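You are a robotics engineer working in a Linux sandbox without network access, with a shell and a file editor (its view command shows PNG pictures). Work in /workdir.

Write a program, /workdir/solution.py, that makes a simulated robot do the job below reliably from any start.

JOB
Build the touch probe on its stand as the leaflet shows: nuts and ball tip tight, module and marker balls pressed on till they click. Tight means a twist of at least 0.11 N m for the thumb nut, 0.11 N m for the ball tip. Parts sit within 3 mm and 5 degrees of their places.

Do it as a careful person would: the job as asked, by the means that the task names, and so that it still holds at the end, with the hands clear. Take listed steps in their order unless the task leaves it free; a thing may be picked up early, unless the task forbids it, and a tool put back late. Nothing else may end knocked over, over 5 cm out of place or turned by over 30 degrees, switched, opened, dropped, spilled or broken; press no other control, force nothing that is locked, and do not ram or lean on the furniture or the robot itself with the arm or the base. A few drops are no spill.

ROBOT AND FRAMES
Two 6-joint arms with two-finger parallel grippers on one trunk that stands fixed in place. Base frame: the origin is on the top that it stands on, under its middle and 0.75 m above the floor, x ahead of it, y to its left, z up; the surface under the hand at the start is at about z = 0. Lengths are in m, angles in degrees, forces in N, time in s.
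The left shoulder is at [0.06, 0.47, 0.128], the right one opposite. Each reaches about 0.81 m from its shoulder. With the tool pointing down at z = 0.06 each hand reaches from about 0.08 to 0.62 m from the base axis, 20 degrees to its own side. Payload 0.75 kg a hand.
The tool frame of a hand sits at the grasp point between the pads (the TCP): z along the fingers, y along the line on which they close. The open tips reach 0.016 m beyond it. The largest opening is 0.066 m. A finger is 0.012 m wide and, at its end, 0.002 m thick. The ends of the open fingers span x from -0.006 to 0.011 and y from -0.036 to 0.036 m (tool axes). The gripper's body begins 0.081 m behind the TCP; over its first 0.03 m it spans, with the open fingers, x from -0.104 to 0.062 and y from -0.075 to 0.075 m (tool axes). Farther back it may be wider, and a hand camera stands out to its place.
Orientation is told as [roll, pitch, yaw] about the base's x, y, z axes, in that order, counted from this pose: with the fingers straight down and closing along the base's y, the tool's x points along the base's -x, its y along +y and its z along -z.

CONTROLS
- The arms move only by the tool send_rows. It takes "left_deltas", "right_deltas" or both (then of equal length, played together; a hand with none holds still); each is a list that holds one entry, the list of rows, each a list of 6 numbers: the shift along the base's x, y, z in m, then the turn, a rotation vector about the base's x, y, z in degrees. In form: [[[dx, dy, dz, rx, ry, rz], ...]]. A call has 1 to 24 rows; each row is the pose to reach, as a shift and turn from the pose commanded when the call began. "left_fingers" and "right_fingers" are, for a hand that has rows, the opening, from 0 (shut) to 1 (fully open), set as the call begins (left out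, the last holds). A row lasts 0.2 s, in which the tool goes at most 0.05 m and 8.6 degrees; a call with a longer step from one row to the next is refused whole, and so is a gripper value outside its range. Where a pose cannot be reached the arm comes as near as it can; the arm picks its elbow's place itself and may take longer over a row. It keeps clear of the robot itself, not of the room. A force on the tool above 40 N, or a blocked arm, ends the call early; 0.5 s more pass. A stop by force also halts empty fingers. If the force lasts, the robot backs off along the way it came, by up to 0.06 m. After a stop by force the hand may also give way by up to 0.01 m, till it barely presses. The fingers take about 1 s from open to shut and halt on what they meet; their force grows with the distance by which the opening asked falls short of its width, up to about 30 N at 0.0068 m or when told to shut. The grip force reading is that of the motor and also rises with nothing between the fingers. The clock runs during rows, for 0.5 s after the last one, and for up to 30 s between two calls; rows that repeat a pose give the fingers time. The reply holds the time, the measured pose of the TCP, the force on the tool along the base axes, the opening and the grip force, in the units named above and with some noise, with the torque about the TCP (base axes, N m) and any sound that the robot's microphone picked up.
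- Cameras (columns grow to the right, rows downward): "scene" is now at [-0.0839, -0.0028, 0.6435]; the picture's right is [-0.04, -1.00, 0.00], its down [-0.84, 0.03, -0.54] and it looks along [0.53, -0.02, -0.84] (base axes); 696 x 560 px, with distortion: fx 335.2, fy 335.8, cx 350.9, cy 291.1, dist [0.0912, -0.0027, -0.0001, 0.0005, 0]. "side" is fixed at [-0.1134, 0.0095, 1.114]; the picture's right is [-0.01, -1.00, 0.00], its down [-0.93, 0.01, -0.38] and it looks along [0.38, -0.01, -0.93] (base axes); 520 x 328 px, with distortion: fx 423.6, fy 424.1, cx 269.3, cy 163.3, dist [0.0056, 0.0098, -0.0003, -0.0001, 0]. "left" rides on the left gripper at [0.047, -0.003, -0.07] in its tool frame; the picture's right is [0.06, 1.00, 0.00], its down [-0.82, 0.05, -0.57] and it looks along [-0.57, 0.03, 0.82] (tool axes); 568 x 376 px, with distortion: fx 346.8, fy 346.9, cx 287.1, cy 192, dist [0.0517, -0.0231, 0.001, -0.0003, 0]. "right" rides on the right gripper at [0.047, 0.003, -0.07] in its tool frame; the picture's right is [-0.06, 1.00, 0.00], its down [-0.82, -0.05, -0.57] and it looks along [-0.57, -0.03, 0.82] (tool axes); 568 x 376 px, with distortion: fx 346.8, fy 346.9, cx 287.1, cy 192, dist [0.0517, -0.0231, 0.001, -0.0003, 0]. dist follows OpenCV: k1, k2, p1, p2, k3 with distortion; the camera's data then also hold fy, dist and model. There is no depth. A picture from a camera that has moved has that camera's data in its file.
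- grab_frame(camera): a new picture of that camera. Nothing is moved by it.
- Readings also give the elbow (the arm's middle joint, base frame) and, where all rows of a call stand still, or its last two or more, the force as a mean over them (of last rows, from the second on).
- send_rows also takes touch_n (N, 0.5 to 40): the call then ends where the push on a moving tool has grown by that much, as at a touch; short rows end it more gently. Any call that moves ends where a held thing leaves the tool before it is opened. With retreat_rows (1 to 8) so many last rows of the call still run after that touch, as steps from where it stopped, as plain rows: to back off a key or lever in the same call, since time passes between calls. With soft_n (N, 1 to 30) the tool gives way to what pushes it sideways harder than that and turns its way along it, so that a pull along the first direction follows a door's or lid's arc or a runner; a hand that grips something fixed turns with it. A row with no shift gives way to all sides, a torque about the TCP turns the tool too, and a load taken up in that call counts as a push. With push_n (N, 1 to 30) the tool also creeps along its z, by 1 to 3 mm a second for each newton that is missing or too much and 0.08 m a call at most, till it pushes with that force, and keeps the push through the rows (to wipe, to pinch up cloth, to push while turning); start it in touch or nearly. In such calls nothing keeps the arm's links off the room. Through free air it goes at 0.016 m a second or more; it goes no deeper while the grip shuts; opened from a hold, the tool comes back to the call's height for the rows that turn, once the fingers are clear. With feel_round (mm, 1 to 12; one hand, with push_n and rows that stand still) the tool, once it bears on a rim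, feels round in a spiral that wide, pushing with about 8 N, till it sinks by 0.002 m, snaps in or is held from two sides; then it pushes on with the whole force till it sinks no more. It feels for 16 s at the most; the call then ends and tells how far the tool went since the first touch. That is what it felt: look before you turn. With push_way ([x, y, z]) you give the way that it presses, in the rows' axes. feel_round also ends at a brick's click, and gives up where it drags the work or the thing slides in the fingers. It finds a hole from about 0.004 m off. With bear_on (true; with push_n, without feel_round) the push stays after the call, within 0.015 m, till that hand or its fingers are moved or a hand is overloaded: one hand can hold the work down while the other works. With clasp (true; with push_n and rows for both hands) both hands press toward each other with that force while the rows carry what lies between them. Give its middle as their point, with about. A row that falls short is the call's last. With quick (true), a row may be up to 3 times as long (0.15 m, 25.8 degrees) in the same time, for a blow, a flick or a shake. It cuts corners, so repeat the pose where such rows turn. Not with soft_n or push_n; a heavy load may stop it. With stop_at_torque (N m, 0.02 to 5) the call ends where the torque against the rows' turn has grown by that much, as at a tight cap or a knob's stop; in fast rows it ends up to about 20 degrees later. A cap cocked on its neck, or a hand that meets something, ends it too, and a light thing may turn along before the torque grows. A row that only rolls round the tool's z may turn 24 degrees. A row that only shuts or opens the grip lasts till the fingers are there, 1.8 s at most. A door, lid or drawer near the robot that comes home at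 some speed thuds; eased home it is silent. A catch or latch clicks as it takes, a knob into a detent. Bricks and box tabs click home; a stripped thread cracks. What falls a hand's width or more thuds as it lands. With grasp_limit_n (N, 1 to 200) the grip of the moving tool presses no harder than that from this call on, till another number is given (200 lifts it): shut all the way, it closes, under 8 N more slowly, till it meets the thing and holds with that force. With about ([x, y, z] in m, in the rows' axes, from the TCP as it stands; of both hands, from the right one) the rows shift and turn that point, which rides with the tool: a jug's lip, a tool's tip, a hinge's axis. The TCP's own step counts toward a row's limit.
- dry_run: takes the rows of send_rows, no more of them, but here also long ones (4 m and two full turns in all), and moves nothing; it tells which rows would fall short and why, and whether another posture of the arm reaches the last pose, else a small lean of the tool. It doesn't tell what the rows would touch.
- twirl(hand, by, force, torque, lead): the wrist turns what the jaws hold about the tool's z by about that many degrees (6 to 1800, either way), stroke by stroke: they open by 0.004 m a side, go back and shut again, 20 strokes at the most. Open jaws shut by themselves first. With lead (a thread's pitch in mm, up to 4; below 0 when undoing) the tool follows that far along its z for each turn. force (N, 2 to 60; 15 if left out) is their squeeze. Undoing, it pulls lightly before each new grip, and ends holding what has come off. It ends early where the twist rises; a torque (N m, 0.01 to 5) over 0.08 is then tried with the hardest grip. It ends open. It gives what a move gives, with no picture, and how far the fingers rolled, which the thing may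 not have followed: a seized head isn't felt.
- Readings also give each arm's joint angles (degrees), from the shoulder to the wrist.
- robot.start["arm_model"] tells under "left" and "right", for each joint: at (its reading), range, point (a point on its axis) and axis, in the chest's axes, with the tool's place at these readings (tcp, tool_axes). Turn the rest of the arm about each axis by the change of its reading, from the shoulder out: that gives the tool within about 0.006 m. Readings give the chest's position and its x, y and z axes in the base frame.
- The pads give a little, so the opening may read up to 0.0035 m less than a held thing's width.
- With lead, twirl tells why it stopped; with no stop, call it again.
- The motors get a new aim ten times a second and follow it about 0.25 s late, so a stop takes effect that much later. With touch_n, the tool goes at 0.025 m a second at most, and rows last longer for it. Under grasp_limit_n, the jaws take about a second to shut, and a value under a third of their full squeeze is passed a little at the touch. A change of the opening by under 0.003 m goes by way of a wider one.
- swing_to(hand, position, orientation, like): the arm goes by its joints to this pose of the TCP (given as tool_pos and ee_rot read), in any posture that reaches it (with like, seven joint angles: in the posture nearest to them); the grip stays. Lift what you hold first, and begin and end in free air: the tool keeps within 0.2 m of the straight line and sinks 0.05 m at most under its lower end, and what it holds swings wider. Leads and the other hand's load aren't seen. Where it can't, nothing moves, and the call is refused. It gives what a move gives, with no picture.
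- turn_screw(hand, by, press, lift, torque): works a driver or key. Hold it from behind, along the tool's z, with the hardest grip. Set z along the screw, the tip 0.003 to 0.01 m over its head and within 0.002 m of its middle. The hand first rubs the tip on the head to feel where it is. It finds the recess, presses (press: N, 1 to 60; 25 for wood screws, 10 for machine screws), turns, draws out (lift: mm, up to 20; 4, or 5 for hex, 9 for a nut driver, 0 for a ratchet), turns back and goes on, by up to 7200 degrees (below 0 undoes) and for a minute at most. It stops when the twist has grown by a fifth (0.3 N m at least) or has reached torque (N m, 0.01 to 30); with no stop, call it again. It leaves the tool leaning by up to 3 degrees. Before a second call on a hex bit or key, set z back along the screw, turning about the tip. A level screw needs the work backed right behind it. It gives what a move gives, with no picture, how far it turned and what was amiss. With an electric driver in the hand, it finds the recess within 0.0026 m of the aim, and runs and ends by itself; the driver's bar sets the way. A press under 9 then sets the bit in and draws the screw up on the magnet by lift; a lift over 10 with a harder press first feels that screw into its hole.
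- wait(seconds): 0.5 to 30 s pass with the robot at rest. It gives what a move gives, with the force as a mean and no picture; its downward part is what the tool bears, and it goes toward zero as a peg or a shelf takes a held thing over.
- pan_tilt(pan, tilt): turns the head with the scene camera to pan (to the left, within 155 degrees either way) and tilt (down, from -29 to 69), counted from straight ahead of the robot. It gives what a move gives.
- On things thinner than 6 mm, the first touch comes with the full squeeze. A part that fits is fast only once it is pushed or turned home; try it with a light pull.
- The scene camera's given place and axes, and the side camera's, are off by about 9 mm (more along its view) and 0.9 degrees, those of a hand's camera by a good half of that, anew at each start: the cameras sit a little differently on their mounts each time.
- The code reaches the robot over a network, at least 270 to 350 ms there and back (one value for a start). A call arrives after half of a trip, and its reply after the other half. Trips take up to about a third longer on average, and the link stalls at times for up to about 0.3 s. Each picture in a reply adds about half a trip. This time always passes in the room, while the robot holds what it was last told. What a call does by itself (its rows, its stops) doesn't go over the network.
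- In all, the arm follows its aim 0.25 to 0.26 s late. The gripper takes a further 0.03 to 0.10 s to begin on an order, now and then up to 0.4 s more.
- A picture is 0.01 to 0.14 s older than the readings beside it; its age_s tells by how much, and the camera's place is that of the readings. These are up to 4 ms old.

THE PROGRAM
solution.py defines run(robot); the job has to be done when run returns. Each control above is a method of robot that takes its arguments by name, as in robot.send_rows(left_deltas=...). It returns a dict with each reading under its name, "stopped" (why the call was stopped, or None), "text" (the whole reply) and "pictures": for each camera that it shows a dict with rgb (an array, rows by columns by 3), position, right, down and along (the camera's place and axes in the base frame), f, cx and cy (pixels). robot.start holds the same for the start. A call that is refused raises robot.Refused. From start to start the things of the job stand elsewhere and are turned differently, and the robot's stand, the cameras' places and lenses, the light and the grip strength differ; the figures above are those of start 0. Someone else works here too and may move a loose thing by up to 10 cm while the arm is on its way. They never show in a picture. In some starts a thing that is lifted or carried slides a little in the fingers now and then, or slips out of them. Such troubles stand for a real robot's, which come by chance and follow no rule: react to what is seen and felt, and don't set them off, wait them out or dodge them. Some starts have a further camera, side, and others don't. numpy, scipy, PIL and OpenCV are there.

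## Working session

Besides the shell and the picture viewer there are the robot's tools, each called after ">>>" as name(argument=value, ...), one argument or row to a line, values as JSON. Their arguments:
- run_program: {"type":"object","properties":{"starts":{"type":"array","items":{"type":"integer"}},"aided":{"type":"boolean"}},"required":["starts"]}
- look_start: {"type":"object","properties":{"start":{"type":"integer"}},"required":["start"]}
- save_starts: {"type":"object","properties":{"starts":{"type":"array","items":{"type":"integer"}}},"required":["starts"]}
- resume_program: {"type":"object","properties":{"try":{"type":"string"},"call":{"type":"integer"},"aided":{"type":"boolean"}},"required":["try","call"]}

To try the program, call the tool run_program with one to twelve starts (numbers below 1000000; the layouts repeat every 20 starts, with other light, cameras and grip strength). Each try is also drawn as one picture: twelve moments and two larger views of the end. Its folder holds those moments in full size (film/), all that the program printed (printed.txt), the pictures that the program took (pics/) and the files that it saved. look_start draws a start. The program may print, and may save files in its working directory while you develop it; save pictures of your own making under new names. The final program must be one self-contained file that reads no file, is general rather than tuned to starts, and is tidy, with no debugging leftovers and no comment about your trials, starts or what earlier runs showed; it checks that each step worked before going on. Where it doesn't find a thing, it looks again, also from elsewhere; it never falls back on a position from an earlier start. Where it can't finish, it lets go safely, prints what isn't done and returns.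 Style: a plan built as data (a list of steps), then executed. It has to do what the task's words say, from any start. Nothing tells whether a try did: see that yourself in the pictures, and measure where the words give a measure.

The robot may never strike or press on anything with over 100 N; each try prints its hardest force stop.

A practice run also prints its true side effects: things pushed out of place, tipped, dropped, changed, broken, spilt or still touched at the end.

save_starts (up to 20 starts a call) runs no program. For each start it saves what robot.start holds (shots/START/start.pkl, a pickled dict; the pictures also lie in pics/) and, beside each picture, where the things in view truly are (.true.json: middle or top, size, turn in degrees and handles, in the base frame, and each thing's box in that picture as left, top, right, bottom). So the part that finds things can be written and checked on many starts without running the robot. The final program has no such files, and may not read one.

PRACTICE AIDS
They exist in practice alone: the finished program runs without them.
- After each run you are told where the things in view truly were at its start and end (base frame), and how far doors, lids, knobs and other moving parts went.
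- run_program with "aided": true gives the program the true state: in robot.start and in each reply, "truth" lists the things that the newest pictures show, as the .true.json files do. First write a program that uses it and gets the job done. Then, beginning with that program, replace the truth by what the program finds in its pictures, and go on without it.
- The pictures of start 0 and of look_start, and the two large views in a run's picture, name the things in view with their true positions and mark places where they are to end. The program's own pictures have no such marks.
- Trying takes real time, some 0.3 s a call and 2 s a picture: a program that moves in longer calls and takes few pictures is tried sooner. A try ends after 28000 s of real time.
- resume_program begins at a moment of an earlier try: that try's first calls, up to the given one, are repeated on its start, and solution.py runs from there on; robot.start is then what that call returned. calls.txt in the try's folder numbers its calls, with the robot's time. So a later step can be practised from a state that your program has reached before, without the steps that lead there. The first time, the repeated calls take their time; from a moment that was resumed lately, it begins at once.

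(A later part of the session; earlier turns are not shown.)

>>> run_program(
  starts=[101,103,105,108,113,115],
  aided=true,
)

```text
start 101: the program ran to its end; ended at 2608 s after 1157 calls; force stops 0; side effects: none; picture: runs/029_start101/film.png
truly, at the start (base frame, m): sensor ring middle [0.452, 0.464, 0.012], turned 99.0 degrees; load cell middle [0.207, -0.245, 0.007], turned 116.0 degrees; load cell middle [0.514, -0.171, 0.007], turned 102.0 degrees; load cell middle [0.434, -0.408, 0.015], turned 78.0 degrees; tool plate middle [0.332, 0.167, 0.054], turned -150.0 degrees; spring bush middle [0.289, 0.055, 0.005], turned -85.0 degrees; spring bush middle [0.421, -0.192, 0.005], turned -159.0 degrees; spring bush middle [0.212, -0.434, 0.005], turned -84.0 degrees; probe stem middle [0.197, -0.524, 0.01], turned 121.0 degrees; marker star middle [0.236, 0.336, 0.015], turned 161.0 degrees; amplifier module middle [0.335, 0.054, 0.012], turned -28.0 degrees; thumb nut middle [0.398, -0.503, 0.016], turned 144.0 degrees; thumb nut middle [0.234, -0.072, 0.008], turned 23.0 degrees; thumb nut middle [0.34, -0.556, 0.008], turned -149.0 degrees; ball tip middle [0.589, -0.337, 0.024], turned 88.0 degrees; marker ball middle [0.261, -0.416, 0.02], turned -149.0 degrees
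truly, at the end (base frame, m): sensor ring middle [0.33, -0.05, 0.042], turned 30.0 degrees; load cell middle [0.347, -0.021, 0.05], turned 174.0 degrees; load cell middle [0.296, -0.049, 0.05], turned -50.0 degrees; load cell middle [0.346, -0.079, 0.05], turned 168.0 degrees; tool plate middle [0.33, -0.05, 0.103], turned -91.0 degrees; spring bush middle [0.366, -0.051, 0.069], turned 88.0 degrees; spring bush middle [0.312, -0.019, 0.069], turned 127.0 degrees; spring bush middle [0.312, -0.081, 0.069], turned -145.0 degrees; probe stem middle [0.33, -0.051, 0.103], turned 167.0 degrees; marker star middle [0.318, -0.05, 0.138], turned -90.0 degrees; amplifier module middle [0.33, -0.05, 0.042], turned -90.0 degrees; thumb nut middle [0.366, -0.051, 0.081], turned -153.0 degrees; thumb nut middle [0.311, -0.082, 0.081], turned 74.0 degrees; thumb nut middle [0.312, -0.019, 0.082], turned 147.0 degrees; ball tip middle [0.33, -0.051, 0.162], turned 137.0 degrees; marker ball middle [0.355, -0.094, 0.151], turned -101.0 degrees
real 3107 calls 2801

start 103: the program ran to its end; ended at 2563 s after 1153 calls; force stops 0; side effects: none; picture: runs/029_start103/film.png
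truly, at the start (base frame, m): sensor ring middle [0.331, 0.467, 0.011], turned -5.0 degrees; load cell middle [0.474, -0.144, 0.007], turned 123.0 degrees; load cell middle [0.229, -0.261, 0.007], turned 5.0 degrees; load cell middle [0.531, -0.271, 0.007], turned 50.0 degrees; tool plate middle [0.339, 0.232, 0.054], turned -114.0 degrees; spring bush middle [0.226, 0.004, 0.005], turned 20.0 degrees; spring bush middle [0.562, -0.439, 0.005], turned 177.0 degrees; spring bush middle [0.499, -0.467, 0.013], turned -38.0 degrees; probe stem middle [0.481, -0.365, 0.036], turned 54.0 degrees; marker star middle [0.211, 0.149, 0.011], turned 67.0 degrees; amplifier module middle [0.315, 0.054, 0.012], turned -116.0 degrees; thumb nut middle [0.252, -0.458, 0.016], turned -165.0 degrees; thumb nut middle [0.328, -0.177, 0.008], turned 64.0 degrees; thumb nut middle [0.383, -0.345, 0.016], turned -73.0 degrees; ball tip middle [0.361, -0.479, 0.032], turned 177.0 degrees; marker ball middle [0.456, -0.004, 0.012], turned -73.0 degrees
truly, at the end (base frame, m): sensor ring middle [0.33, -0.05, 0.042], turned 150.0 degrees; load cell middle [0.296, -0.051, 0.05], turned 152.0 degrees; load cell middle [0.347, -0.079, 0.05], turned 95.0 degrees; load cell middle [0.347, -0.021, 0.05], turned 169.0 degrees; tool plate middle [0.33, -0.049, 0.103], turned 30.0 degrees; spring bush middle [0.312, -0.019, 0.069], turned -104.0 degrees; spring bush middle [0.311, -0.081, 0.069], turned -92.0 degrees; spring bush middle [0.365, -0.05, 0.069], turned 2.0 degrees; probe stem middle [0.33, -0.049, 0.103], turned 58.0 degrees; marker star middle [0.336, -0.039, 0.138], turned 149.0 degrees; amplifier module middle [0.33, -0.05, 0.042], turned -90.0 degrees; thumb nut middle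 [0.312, -0.081, 0.081], turned 85.0 degrees; thumb nut middle [0.366, -0.05, 0.081], turned 62.0 degrees; thumb nut middle [0.312, -0.019, 0.081], turned 49.0 degrees; ball tip middle [0.33, -0.049, 0.162], turned 90.0 degrees; marker ball middle [0.28, -0.049, 0.15], turned -74.0 degrees
real 3107 calls 2713

start 105: the program ran to its end; ended at 1525 s after 592 calls; force stops 0; side effects: none; picture: runs/029_start105/film.png
truly, at the start (base frame, m): sensor ring middle [0.317, 0.445, 0.014], turned 158.0 degrees; load cell middle [0.175, -0.041, 0.007], turned -60.0 degrees; load cell middle [0.396, -0.092, 0.007], turned -158.0 degrees; load cell middle [0.188, -0.427, 0.007], turned -71.0 degrees; tool plate middle [0.398, 0.218, 0.052], turned -113.0 degrees; spring bush middle [0.172, -0.18, 0.005], turned -109.0 degrees; spring bush middle [0.181, -0.23, 0.005], turned 164.0 degrees; spring bush middle [0.177, -0.316, 0.005], turned 169.0 degrees; probe stem middle [0.354, -0.069, 0.028], turned -23.0 degrees; marker star middle [0.203, 0.224, 0.015], turned -33.0 degrees; amplifier module middle [0.236, 0.346, 0.02], turned 80.0 degrees; thumb nut middle [0.497, -0.263, 0.008], turned 111.0 degrees; thumb nut middle [0.297, -0.217, 0.016], turned -175.0 degrees; thumb nut middle [0.395, -0.256, 0.016], turned 103.0 degrees; ball tip middle [0.42, -0.107, 0.01], turned -180.0 degrees; marker ball middle [0.213, -0.374, 0.02], turned -94.0 degrees
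truly, at the end (base frame, m): sensor ring middle [0.281, 0.049, 0.042], turned 90.0 degrees; load cell middle [0.155, 0.077, 0.007], turned -62.0 degrees; load cell middle [0.396, -0.092, 0.007], turned -158.0 degrees; load cell middle [0.337, 0.331, 0.015], turned -88.0 degrees; tool plate middle [0.398, 0.218, 0.052], turned -113.0 degrees; spring bush middle [0.172, -0.18, 0.005], turned -109.0 degrees; spring bush middle [0.181, -0.23, 0.005], turned 164.0 degrees; spring bush middle [0.177, -0.316, 0.005], turned 169.0 degrees; probe stem middle [0.354, -0.069, 0.028], turned -23.0 degrees; marker star middle [0.203, 0.224, 0.015], turned -33.0 degrees; amplifier module middle [0.28, 0.05, 0.042], turned 91.0 degrees; thumb nut middle [0.297, -0.217, 0.016], turned -175.0 degrees; thumb nut middle [0.395, -0.256, 0.016], turned 103.0 degrees; ball tip middle [0.42, -0.107, 0.01], turned -180.0 degrees; marker ball middle [0.213, -0.374, 0.02], turned -94.0 degrees; marker ball middle [0.358, -0.106, 0.007], turned -100.0 degrees
BUDGET at put in load cell
halt
real 1933 calls 1523

start 108: the program ran to its end; ended at 3063 s after 1319 calls; force stops 0; side effects: none; picture: runs/029_start108/film.png
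truly, at the start (base frame, m): sensor ring middle [0.228, 0.467, 0.012], turned 18.0 degrees; load cell middle [0.527, 0.12, 0.007], turned -35.0 degrees; load cell middle [0.493, -0.105, 0.007], turned 139.0 degrees; load cell middle [0.244, -0.181, 0.015], turned -116.0 degrees; tool plate middle [0.417, 0.495, 0.054], turned 162.0 degrees; spring bush middle [0.309, 0.16, 0.005], turned -163.0 degrees; spring bush middle [0.487, 0.066, 0.005], turned -170.0 degrees; spring bush middle [0.547, -0.46, 0.005], turned 12.0 degrees; probe stem middle [0.208, -0.126, 0.028], turned 66.0 degrees; marker star middle [0.465, 0.235, 0.014], turned -82.0 degrees; amplifier module middle [0.323, 0.31, 0.021], turned -37.0 degrees; thumb nut middle [0.475, 0.013, 0.008], turned -44.0 degrees; thumb nut middle [0.357, -0.193, 0.016], turned 138.0 degrees; thumb nut middle [0.44, -0.385, 0.016], turned -167.0 degrees; ball tip middle [0.508, -0.346, 0.032], turned 167.0 degrees; marker ball middle [0.465, -0.328, 0.02], turned 119.0 degrees
truly, at the end (base frame, m): sensor ring middle [0.328, 0.048, 0.042], turned 145.0 degrees; load cell middle [0.348, 0.076, 0.05], turned -121.0 degrees; load cell middle [0.294, 0.05, 0.05], turned 119.0 degrees; tool plate middle [0.328, 0.047, 0.103], turned 146.0 degrees; spring bush middle [0.313, 0.08, 0.069], turned -179.0 degrees; spring bush middle [0.365, 0.045, 0.069], turned -129.0 degrees; spring bush middle [0.308, 0.018, 0.069], turned 154.0 degrees; probe stem middle [0.328, 0.047, 0.103], turned 78.0 degrees; marker star middle [0.333, 0.036, 0.138], turned 25.0 degrees; amplifier module middle [0.328, 0.047, 0.042], turned -94.0 degrees; thumb nut middle [0.308, 0.018, 0.081], turned 151.0 degrees; thumb nut middle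 [0.313, 0.08, 0.081], turned -138.0 degrees; thumb nut middle [0.364, 0.045, 0.081], turned 124.0 degrees; ball tip middle [0.328, 0.047, 0.162], turned 132.0 degrees; marker ball middle [0.357, 0.088, 0.15], turned 161.0 degrees; marker ball middle [0.227, -0.397, 0.007], turned -86.0 degrees
not done: press on marker ball
real 3488 calls 2966

start 113: the program ran to its end; ended at 2527 s after 964 calls; force stops 1, the hardest at 44 N; side effects: none; picture: runs/029_start113/film.png
truly, at the start (base frame, m): sensor ring middle [0.345, 0.466, 0.014], turned -92.0 degrees; load cell middle [0.395, -0.331, 0.015], turned -2.0 degrees; load cell middle [0.514, -0.24, 0.007], turned 15.0 degrees; load cell middle [0.335, -0.089, 0.007], turned -176.0 degrees; tool plate middle [0.302, 0.189, 0.046], turned 72.0 degrees; spring bush middle [0.208, -0.463, 0.005], turned 82.0 degrees; spring bush middle [0.433, -0.191, 0.013], turned 175.0 degrees; spring bush middle [0.343, -0.332, 0.013], turned -107.0 degrees; probe stem middle [0.403, -0.378, 0.036], turned 58.0 degrees; marker star middle [0.154, 0.322, 0.011], turned 174.0 degrees; amplifier module middle [0.216, 0.488, 0.02], turned 9.0 degrees; thumb nut middle [0.492, -0.311, 0.008], turned -171.0 degrees; thumb nut middle [0.444, 0.101, 0.008], turned -105.0 degrees; thumb nut middle [0.374, -0.133, 0.01], turned 2.0 degrees; ball tip middle [0.484, -0.159, 0.024], turned 96.0 degrees; marker ball middle [0.155, -0.17, 0.012], turned -50.0 degrees
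truly, at the end (base frame, m): sensor ring middle [0.253, 0.01, 0.042], turned 177.0 degrees; load cell middle [0.281, -0.008, 0.05], turned -24.0 degrees; load cell middle [0.222, -0.005, 0.05], turned -118.0 degrees; tool plate middle [0.253, 0.009, 0.103], turned 57.0 degrees; spring bush middle [0.285, 0.026, 0.069], turned 71.0 degrees; spring bush middle [0.251, -0.025, 0.069], turned 161.0 degrees; spring bush middle [0.223, 0.03, 0.069], turned 160.0 degrees; probe stem middle [0.403, -0.378, 0.036], turned 58.0 degrees; marker star middle [0.154, 0.322, 0.011], turned 174.0 degrees; amplifier module middle [0.253, 0.01, 0.042], turned -64.0 degrees; thumb nut middle [0.223, 0.03, 0.082], turned -100.0 degrees; thumb nut middle [0.285, 0.026, 0.082], turned 3.0 degrees; thumb nut middle [0.251, -0.026, 0.088], turned 147.0 degrees; ball tip middle [0.484, -0.159, 0.024], turned 96.0 degrees; marker ball middle [0.155, -0.17, 0.012], turned -50.0 degrees; marker ball middle [0.356, -0.187, 0.02], turned 19.0 degrees
not done: screw on thumb nut
not done: tighten thumb nut
not done: tighten thumb nut
not done: tighten thumb nut
not done: put on probe stem
not done: put on marker star
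not done: screw on ball tip
not done: tighten ball tip
not done: press on marker ball
not done: press on marker ball
not done: press on marker ball
real 3031 calls 2443

start 115: the program ran to its end; ended at 3696 s after 1577 calls; force stops 2, the hardest at 42 N; side effects: none; picture: runs/029_start115/film.png
truly, at the start (base frame, m): sensor ring middle [0.324, 0.416, 0.014], turned 1.0 degrees; load cell middle [0.326, -0.231, 0.01], turned -2.0 degrees; load cell middle [0.456, -0.103, 0.007], turned 45.0 degrees; load cell middle [0.273, -0.334, 0.015], turned 34.0 degrees; tool plate middle [0.48, -0.008, 0.046], turned -157.0 degrees; spring bush middle [0.39, -0.526, 0.008], turned -4.0 degrees; spring bush middle [0.524, -0.31, 0.005], turned -140.0 degrees; spring bush middle [0.396, -0.235, 0.005], turned -68.0 degrees; probe stem middle [0.25, -0.447, 0.036], turned -165.0 degrees; marker star middle [0.362, 0.226, 0.015], turned 26.0 degrees; amplifier module middle [0.209, 0.34, 0.01], turned 114.0 degrees; thumb nut middle [0.568, -0.345, 0.008], turned -178.0 degrees; thumb nut middle [0.295, -0.172, 0.008], turned 139.0 degrees; thumb nut middle [0.204, -0.32, 0.008], turned 147.0 degrees; ball tip middle [0.451, -0.496, 0.032], turned -108.0 degrees; marker ball middle [0.443, -0.321, 0.02], turned 112.0 degrees
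truly, at the end (base frame, m): sensor ring middle [0.335, -0.055, 0.042], turned 144.0 degrees; load cell middle [0.349, -0.086, 0.05], turned -129.0 degrees; load cell middle [0.355, -0.028, 0.05], turned -50.0 degrees; load cell middle [0.302, -0.052, 0.05], turned 88.0 degrees; tool plate middle [0.335, -0.055, 0.103], turned 144.0 degrees; spring bush middle [0.314, -0.084, 0.069], turned -34.0 degrees; spring bush middle [0.371, -0.058, 0.069], turned -43.0 degrees; spring bush middle [0.32, -0.022, 0.069], turned -29.0 degrees; probe stem middle [0.336, -0.055, 0.103], turned 6.0 degrees; marker star middle [0.324, -0.053, 0.138], turned -100.0 degrees; amplifier module middle [0.335, -0.055, 0.042], turned 85.0 degrees; thumb nut middle [0.314, -0.084, 0.081], turned -19.0 degrees; thumb nut middle [0.371, -0.059, 0.081], turned 136.0 degrees; thumb nut middle [0.32, -0.022, 0.081], turned 39.0 degrees; ball tip middle [0.335, -0.055, 0.162], turned -168.0 degrees; marker ball middle [0.286, -0.047, 0.15], turned -13.0 degrees
not done: press on marker ball
real 4120 calls 3465
```

```bash
cd /workdir; cp -r src tmp/src_029; python dev/sum.py 029 -t | cut -c1-620; python dev/tight.py 029 | cut -c1-250
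```

```text
101:38 module survey |107 L10/c6.5 NOPICK |114 j47/0.04 |118 look_around |126 L10/c6.7 3.6 click in [-0.4/0.9]
101:186 cell R20/c11.6 (f0.68 x-2 z1 r-9) 7.9 8.4 9.3 6.6 8.4 4.3 7.8 10.6 6.7 FAIL 4.2 set_down |231 !Mishap ['the held thing left the tool; '] |246 look_around |254 R0/c7.7 4.6 3.7 2.8 in [-0.4/0.67]
101:299 cell R0/c7.1 5.0 5.2 4.2 (f0.62 x-1 z-0 r-11) 2.7 in [1.3/0.69]
101:387 bush R0/c5.4 13.4 -0.8 in [9.5!NO/0.39] |413
101:562 nut !Mishap ['lost'] |575 look_around |588 R0/c3.9 6.4 in [6.1/0.73] [0.1/0.72]
101:879 stem j91/0.88 R90/c15.2 0.5 set_down |899 R0/c3.8 64.9 53.6 38.6 in [0.4/0.73]
101:953 tip j83/0.26 R30/c18.1 -0.2 set_down |978 R0/c4.0 5.1 4.0 in [3.9/0.77] [-0.3/0.71]
101:1106 ball R0/c3.9 (f0.77 x-5 z-1 r-21) FAIL 0.7 set_down |1131 R0/c3.6 1.6 -1.2 click in [1.4/0.68]
103:38 module survey |107 R10/c6.8 3.6 click in [-0.5/0.83]
103:174 cell !Mishap ['lost'] |189 look_around |197 R20/c14.5 1.3 in [1.0/0.79]
103:220 cell R0/c6.7 NOPICK |233 j120/0.1 |237 look_around |245 j95/0.33 j85/0.19 R30/c11.5 2.1 set_down |266 R0/c6.2 1.3 in [0.1/0.83]
103:309 plate L20/c5.2 26.6 26.3 26.6 26.3 27.1 27.5 27.1 FAIL 0.1 set_down |381 R0/c3.7 (f0.52 x-1 z5 r-1) 20.1 0.1 in [0.2/0.72]
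103:414 bush R10/c6.5 (f0.73 x-0 z-1 r-3) 19.9 13.1 1.4 in [-0.1/0.81]
103:970 tip R0/c4.3 (f0.69 x0 z4 r-0) 6.3 3.7 in [4.3/0.79] [-0.2/0.8]
103:1051 ball R20/c5.5 5.2 noclick (f0.5 x-5 z-0 r-22) FAIL (f0.52 x-3 z-0 r-10) 2.3 set_down |1081 R20/c5.4 4.1 click in [-0.5/0.75]
105:38 module survey |107 L0/c5.0 3.7 click in [-0.1/0.88]
105:132 ring L0/c10.5 !Mishap ['the held thing left the tool; '] |153 look_around |166 j152/0.74 |171 j152/0.72 |175 j28/0.79 R20/c20.0 !Mishap ['the held thing left the tool; '] |192 look_around |200 L0/c11.8 NOPICK |207 j150/0.09 |211 look_around |220 L0/c11.1 40.2 2.5 in [0.7/0.53]
105:255 cell j93/0.31 R20/c11.7 NOPICK |264 R20/c14.3 7.6 7.5 7.4 7.8 7.7 7.8 7.6 FAIL 2.1 set_down |305 L0/c7.5 6.0 6.1 6.0 6.2 6.0 5.8 FAIL 1.0 set_down |345 L0/c7.0 6.3 6.2 6.3 6.2 6.3 6.1 5.8 5.9 5.8 FAIL 1.0 set_down |385 L0/c7.0 6.4 5.9 5.8 6.2 6.0 6.1 FAIL 0.9 set_down |424 L0/c7.8 6.1 6.0 5.9 6.1 6.2 5.8 5.7 5.9 5.8 FAIL 1.0 set_down |465 L0/c7.0 5.9 6.1 5.9 6.0 5.8 5.9 5.8 FAIL 1.2 set_down |505 L0/c7.0 6.4 6.3 6.0 6.2 6.3 5.8 5.7 5.9 FAIL 1.3 set_down |544 L0/c7.1 6.1 5.9 6.0 5.8 6.0 5.9 5.8 FAIL 1.5 set_down |583 R20/c11.7 NOPICK
108:38 module survey |107 L0/c5.0 NOPICK |114 L0/c5.0 NOPICK |121 j9/0.64 L0/c4.9 3.9 click in [-0.1/0.85]
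108:181 cell R20/c14.0 1.3 in [2.6!NO/0.81] |207 L10/c9.1 7.6 2.7 in [-0.0/0.7]
108:256 cell L20/c13.3 NOPICK |264 j125/0.18 |268 look_around |277 L0/c8.6 2.1 in [-0.8/0.61]
108:414 nut R20/c8.2 9.5 11.0 (A0.65 -0,-4) 7.3 in [6.9/0.75] [0.5/0.78]
108:535 nut L20/c6.2 !Mishap ['the held thing left the tool; '] |552 look_around |565 R20/c7.6 12.0 12.1 8.6 in [6.8/0.78] [0.3/0.71]
108:680 nut j90/0.67 R90/c14.7 0.4 set_down |706 L0/c4.2 (f0.61 x1 z0 r6) 11.0 9.4 9.1 (f0.73 x0 z2 r-0) 7.6 in [6.4/0.73] [0.2/0.71]
108:918 star L20/c5.9 NOPICK |925 L20/c6.1 (f0.25 x0 z0 r0) FAIL (f0.31 x0 z0 r-0) 0.1 set_down |955 L0/c4.8 (f0.47 x3 z-0 r0) 8.2 9.4 2.4 in [1.1/0.61]
108:1068 ball R0/c8.6 (f0.64 x-5 z-3 r-21) 0.6 set_down |1088 L0/c4.3 2.1 -0.3 click in [0.3/0.71]
108:1138 ball j82/0.58 |1142 j84/0.58 |1146 j81/0.59 |1150 j81/0.61 |1154 j79/0.58 |1158 j78/0.59 |1162 |1162 look_around |1170 j84/0.54 |1175 j81/0.58 |1179 j80/0.59 |1183 j78/0.59 |1187 j82/0.57 |1191 j79/0.56 |1195 |1195 look_around |1203 j81/0.37 R90/c16.7 NOPICK |1211 j77/0.31 |1216 look_around |1224 j29/0.24 |1229 look_around |1237 survey |1306 j39/0.32 |1310 look_around
113:38 module survey |107 L10/c6.3 3.8 click in [0.1/0.84]
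113:131 ring L0/c10.5 (f0.76 x0 z4 r0) 41.2 0.3 in [0.5/0.88]
113:166 cell R30/c19.7 1.5 set_down |190 L0/c7.8 0.8 in [0.9/0.77]
113:262 plate L0/c3.1 (f0.51 x-0 z8 r-0) 19.1 -0.6 in [0.0/0.79]
113:495 nut R20/c10.7 9.2 13.5 12.0 11.1 10.5 9.2 !Mishap ['the held thing left the tool; '] |526 look_around |540 j30/0.51 L0/c3.8 NOPICK |548 [-0.2/0.71]
113:641 nut j91/0.64 R90/c17.4 1.0 set_down |663 L0/c3.7 (f0.55 x2 z1 r0) 13.4 12.8 10.7 !Mishap ['the held thing left the tool; '] |686 look_around |699 j30/0.52 !Mishap ['the held thing left the tool; '] |713 look_around |726 !Mishap ['the held thing left the tool; '] |740 look_around |753 j24/0.63 L0/c4.3 NOPICK |761 L0/c4.6 !Mishap ['the held thing left the tool; '] |778 look_around |791 !Mishap ['the held thing left the tool; '] |810 look_around |823 j29/0.51 R0/c4.5 NOPICK |830 j31/0.56 R0/c4.4 NOPICK |837 j30/0.57 !Mishap ['the held thing left the tool; '] |851 look_around |864 !Mishap ['the force on the t
115:38 module survey |107 j90/0.69 !Mishap ['the force on the tool passed i'] |118 j90/0.71 inf -2.7 set_down |144 R0/c5.5 3.6 click in [-0.0/0.82]
115:170 ring j10/0.84 L10/c12.9 !Mishap ['the held thing left the tool; '] |186 look_around |194 L10/c13.3 40.3 0.2 in [-0.2/0.74]
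115:273 cell j91/0.59 R90/c8.3 1.1 set_down |294 R0/c6.9 5.2 1.6 in [1.3/0.77]
115:377 bush R0/c6.0 (f0.74 x0 z-0 r-3) 19.5 20.1 20.9 20.2 11.6 1.1 in [0.3/0.76]
115:413 bush j92/0.75 R90/c30.4 (f0.75 x-2 z-1 r9) 0.5 set_down |434 R0/c4.5 19.6 19.5 19.1 19.0 13.2 0.0 in [0.1/0.77]
115:891 star inf 3.7 set_down |911 R0/c5.5 1.2 in [0.4/0.65]
115:1018 ball R20/c5.6 (f0.66 x-8 z-0 r-32) FAIL 5.8 set_down |1039 j78/0.56 !Mishap ['the force on the tool passed i'] |1048 R20/c5.6 (A0.24 0,0) FAIL !Mishap ['the held thing left the tool; '] |1071 (A0.63 6,-4) look_around |1081 j78/0.53 R90/c9.1 (f0.32 x-6 z3 r-33) !Refused row 1 steps farther than a row can; nothing moved ['lost'] (f0.44 x-5 z0 r-20) -1.4 set_down |1105 R20/c6.1 -0.8 click in [-0.1/0.77]
115:1128 ball j81/0.58 R90/c7.9 NOPICK |1135 j82/0.62 !Mishap ['short'] |1142 j82/0.67 !Mishap ['short'] |1150 j82/0.65 !Mishap ['short'] |1158 j62/0.1 |1163 look_around |1171 j84/0.59 R90/c8.2 -0.3 set_down |1193 R0/c3.9 (f0.66 x-3 z-1 r-12) 5.9 (f0.79 x-2 z-1 r-9) 6.4 6.2 5.6 noclick 1.5 -0.7 noclick 5.6 noclick 5.7 noclick 1.4 -0.7 noclick 5.3 noclick FAIL 1.1 set_down |1265 R0/c3.8 1.8 -0.9 click in [0.5/0.75]
115:1289 ball j83/0.64 !Mishap ['short'] |1296 j83/0.64 !Mishap ['short'] |1304 |1304 look_around |1313 j82/0.63 !Mishap ['short'] |1321 j82/0.65 !Mishap ['short'] |1329 j82/0.66 !Mishap ['short'] |1337 j82/0.65 !Mishap ['short'] |1344 j82/0.64 !Mishap ['short'] |1352 j82/0.65 !Mishap ['short'] |1360 |1360 look_around |1369 j82/0.29 |1373 look_around |1381 j23/0.31 |1386 look_around |1394 survey |1463 j82/0.32 |1467 look_around |1475 j85/0.3 |1480 look_around |1488 survey |1557 j85/0.3 |1562 look_around
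29_start101 
  11  nut 555:59d M0.03 557:59d M-0.01 [0.5 yaw-141.0] 
  12  nut 694:59d M0.01 696:59d M0.02 [0.1 yaw-74.0] 
  13  nut 804:60d M0.0 806:59d M0.01 [-0.3 yaw-51.0] 
  14 tighten nut 818:60d M0.0 820:59d M0.05 822:59d M0.04 824:60d M0.01 826:59d M0.05 828:59d M0.08 830:38d M-0.08 STOP['12'] 833:4d M-0.08 STOP['5'] [-0.3 yaw-154.0] 
  15 tighten nut 846:59d M0.06 848:60d M0.01 850:32d M-0.1 STOP['11'] 853:3d M-0.06 STOP['5'] [-0.1 yaw147.0] 
  16 tighten nut 865:60d M0.03 867:59d M0.04 869:59d M0.04 871:51d M-0.03 STOP['13'] 874:16d M-0.12 STOP['7'] [-0.6 yaw74.0] 
  19  tip 1036:99d M0.03 [-0.3 yaw-108.0] 
  20 tighten tip 1048:99d M0.07 1050:21d M0.09 STOP['7'] 1053:18d M-0.16 STOP['7'] [-0.3 yaw137.0]
29_start103 
  11  nut 598:60d M0.02 600:59d M0.01 [0.6 yaw-17.0] 
  12  nut 708:59d M0.0 710:59d M0.01 [0.1 yaw-64.0] 
  13  nut 820:59d M-0.01 822:59d M0.02 [-0.2 yaw-141.0] 
  14 tighten nut 834:60d M0.0 836:59d M0.01 838:59d M0.0 840:59d M0.07 842:59d M0.03 844:5d M-0.03 STOP['5'] 847:4d M-0.11 STOP['5'] [-0.5 yaw62.0] 
  15 tighten nut 860:60d M0.02 862:59d M0.05 864:59d M0.05 866:58d M0.07 868:27d M-0.03 STOP['9'] 871:29d M-0.12 STOP['10'] [-0.1 yaw49.0] 
  16 tighten nut 883:60d M0.0 885:58d M0.11 887:38d M-0.13 STOP['11'] 890:7d M-0.1 STOP['5'] [-0.2 yaw85.0] 
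  19  tip 1029:98d M0.05 [-0.2 yaw-164.0] 
  20 tighten tip 1041:99d M0.09 1043:12d M-0.05 STOP['6'] 1046:9d M-0.17 STOP['6'] [-0.3 yaw90.0]
29_start105 
29_start108 
  11  nut 528:-59d M0.03 530:-59d M0.07 [0.5 yaw-23.0] 
  12  nut 673:-59d M0.03 675:-59d M0.01 [0.3 yaw-30.0] 
  13  nut 819:-59d M0.08 821:-59d M0.03 [0.2 yaw88.0] 
  14 tighten nut 834:-59d M0.01 836:-59d M0.03 838:-59d M0.09 840:-45d M-0.11 STOP['12'] 843:-10d M-0.11 STOP['5'] [-0.2 yaw124.0] 
  15 tighten nut 855:-59d M0.1 857:-40d M-0.13 STOP['11'] 860:-3d M-0.06 STOP['5'] [-0.1 yaw-138.0] 
  16 tighten nut 872:-60d M0.03 874:-59d M0.06 876:-59d M0.01 878:-59d M0.06 880:-59d M0.08 882:-8d M-0.08 STOP['5'] 885:-7d M-0.13 STOP['5'] [-0.4 yaw151.0] 
  19  tip 1048:-99d M0.03 [-0.2 yaw-151.0] 
  20 tighten tip 1060:-68d M-0.01 STOP['17'] 1063:-2d M-0.16 STOP['5'] [-0.3 yaw132.0]
29_start113 
  11  nut 488:-60d M0.04 490:-59d M0.06 [0.5 yaw-27.0] 
  12  nut 634:-60d M0.01 636:-59d M0.04 [-0.2 yaw-141.0] 
  13  nut 
  13  nut 
  13  nut 
  13  nut 
  13  nut 
  13  nut 
  13  nut 
  13  nut 
  13  nut 
  13  nut 
  13  nut 
  13  nut 
  13  nut 
  13  nut 
  13  nut 
  13  nut 
  13  nut 
  13  nut 
  13  nut 
  13  nut 
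  13  nut 
  13  nut 
  13  nut 
  13  nut
29_start115 
  11  nut 571:59d M0.05 573:59d M0.03 [0.4 yaw49.0] 
  12  nut 682:60d M0.02 684:59d M0.03 [-0.0 yaw148.0] 
  13  nut 795:59d M0.07 797:59d M0.03 [-0.3 yaw-150.0] 
  14 tighten nut 809:60d M0.05 811:59d M0.03 813:59d M0.07 815:59d M0.12 817:28d M-0.08 STOP['9'] 820:2d M-0.05 STOP['5'] [-0.3 yaw141.0] 
  15 tighten nut 833:59d M0.1 835:39d M-0.08 STOP['11'] 838:3d M-0.05 STOP['5'] [-0.0 yaw45.0] 
  16 tighten nut 850:60d M0.08 852:59d M0.09 854:59d M0.09 856:38d M-0.1 STOP['11'] 859:3d M-0.03 STOP['5'] [-0.5 yaw-14.0] 
  19  tip 998:99d M0.03 [0.5 yaw-70.0] 
  20 tighten tip 1010:94d M-0.14 STOP['22'] 1013:2d M-0.07 STOP['5'] [0.3 yaw-160.0]
```

View /workdir/runs/029_start101/film.png

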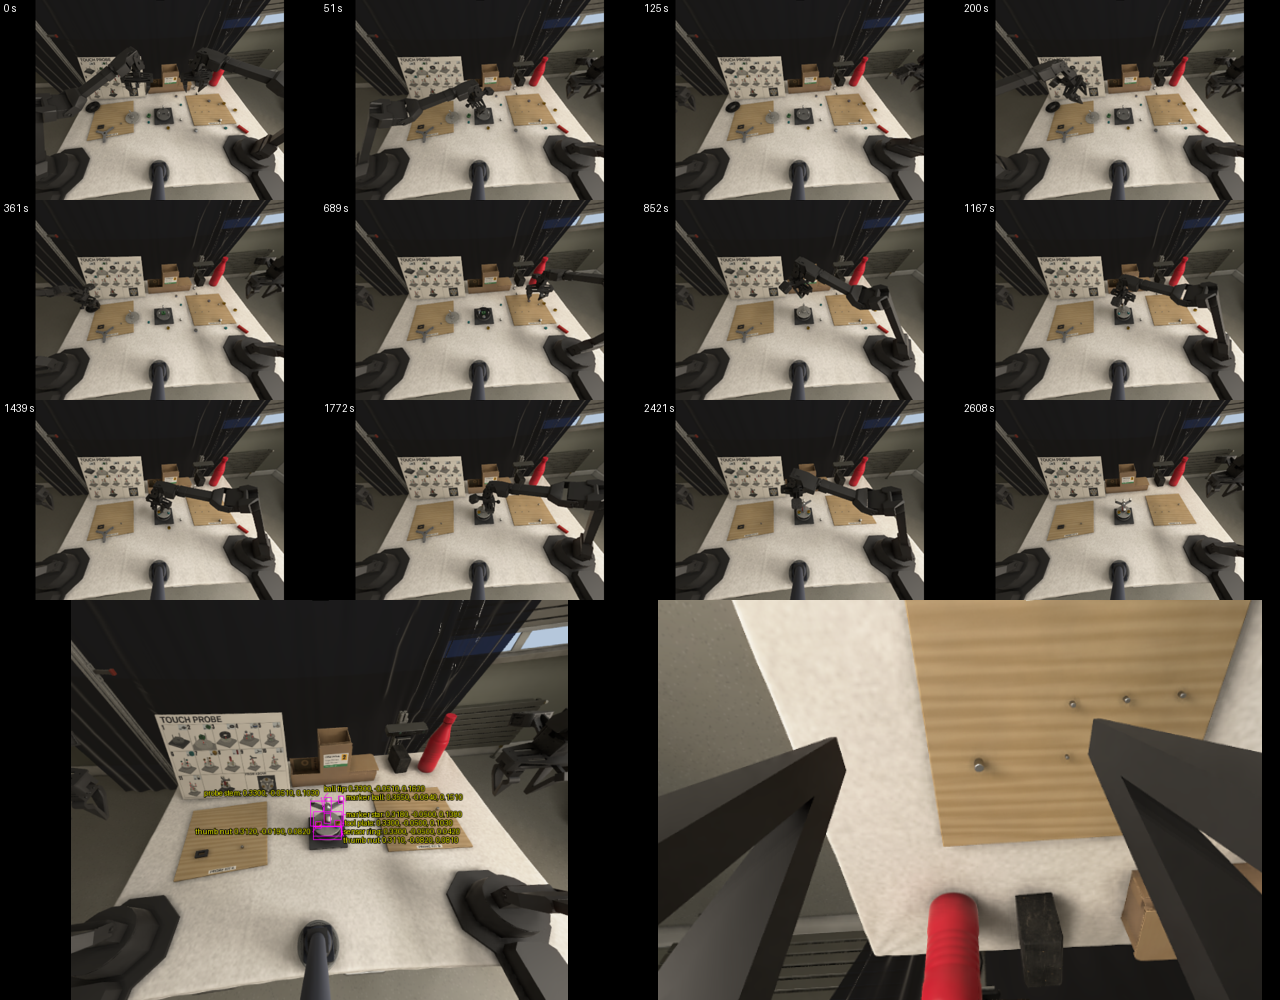

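```bash
cd /workdir && wc -l src/*.py
```

```text
  120 src/a_geom.py
  170 src/b_solids.py
   98 src/c_parts.py
  201 src/d_vision.py
  249 src/e_arm.py
  144 src/f_world.py
  102 src/g_calibrate.py
  175 src/h_survey.py
  109 src/i_inspect.py
  144 src/j_grasp.py
  205 src/k_place.py
   58 src/l_screw.py
  151 src/m_plan.py
 1926 total
```

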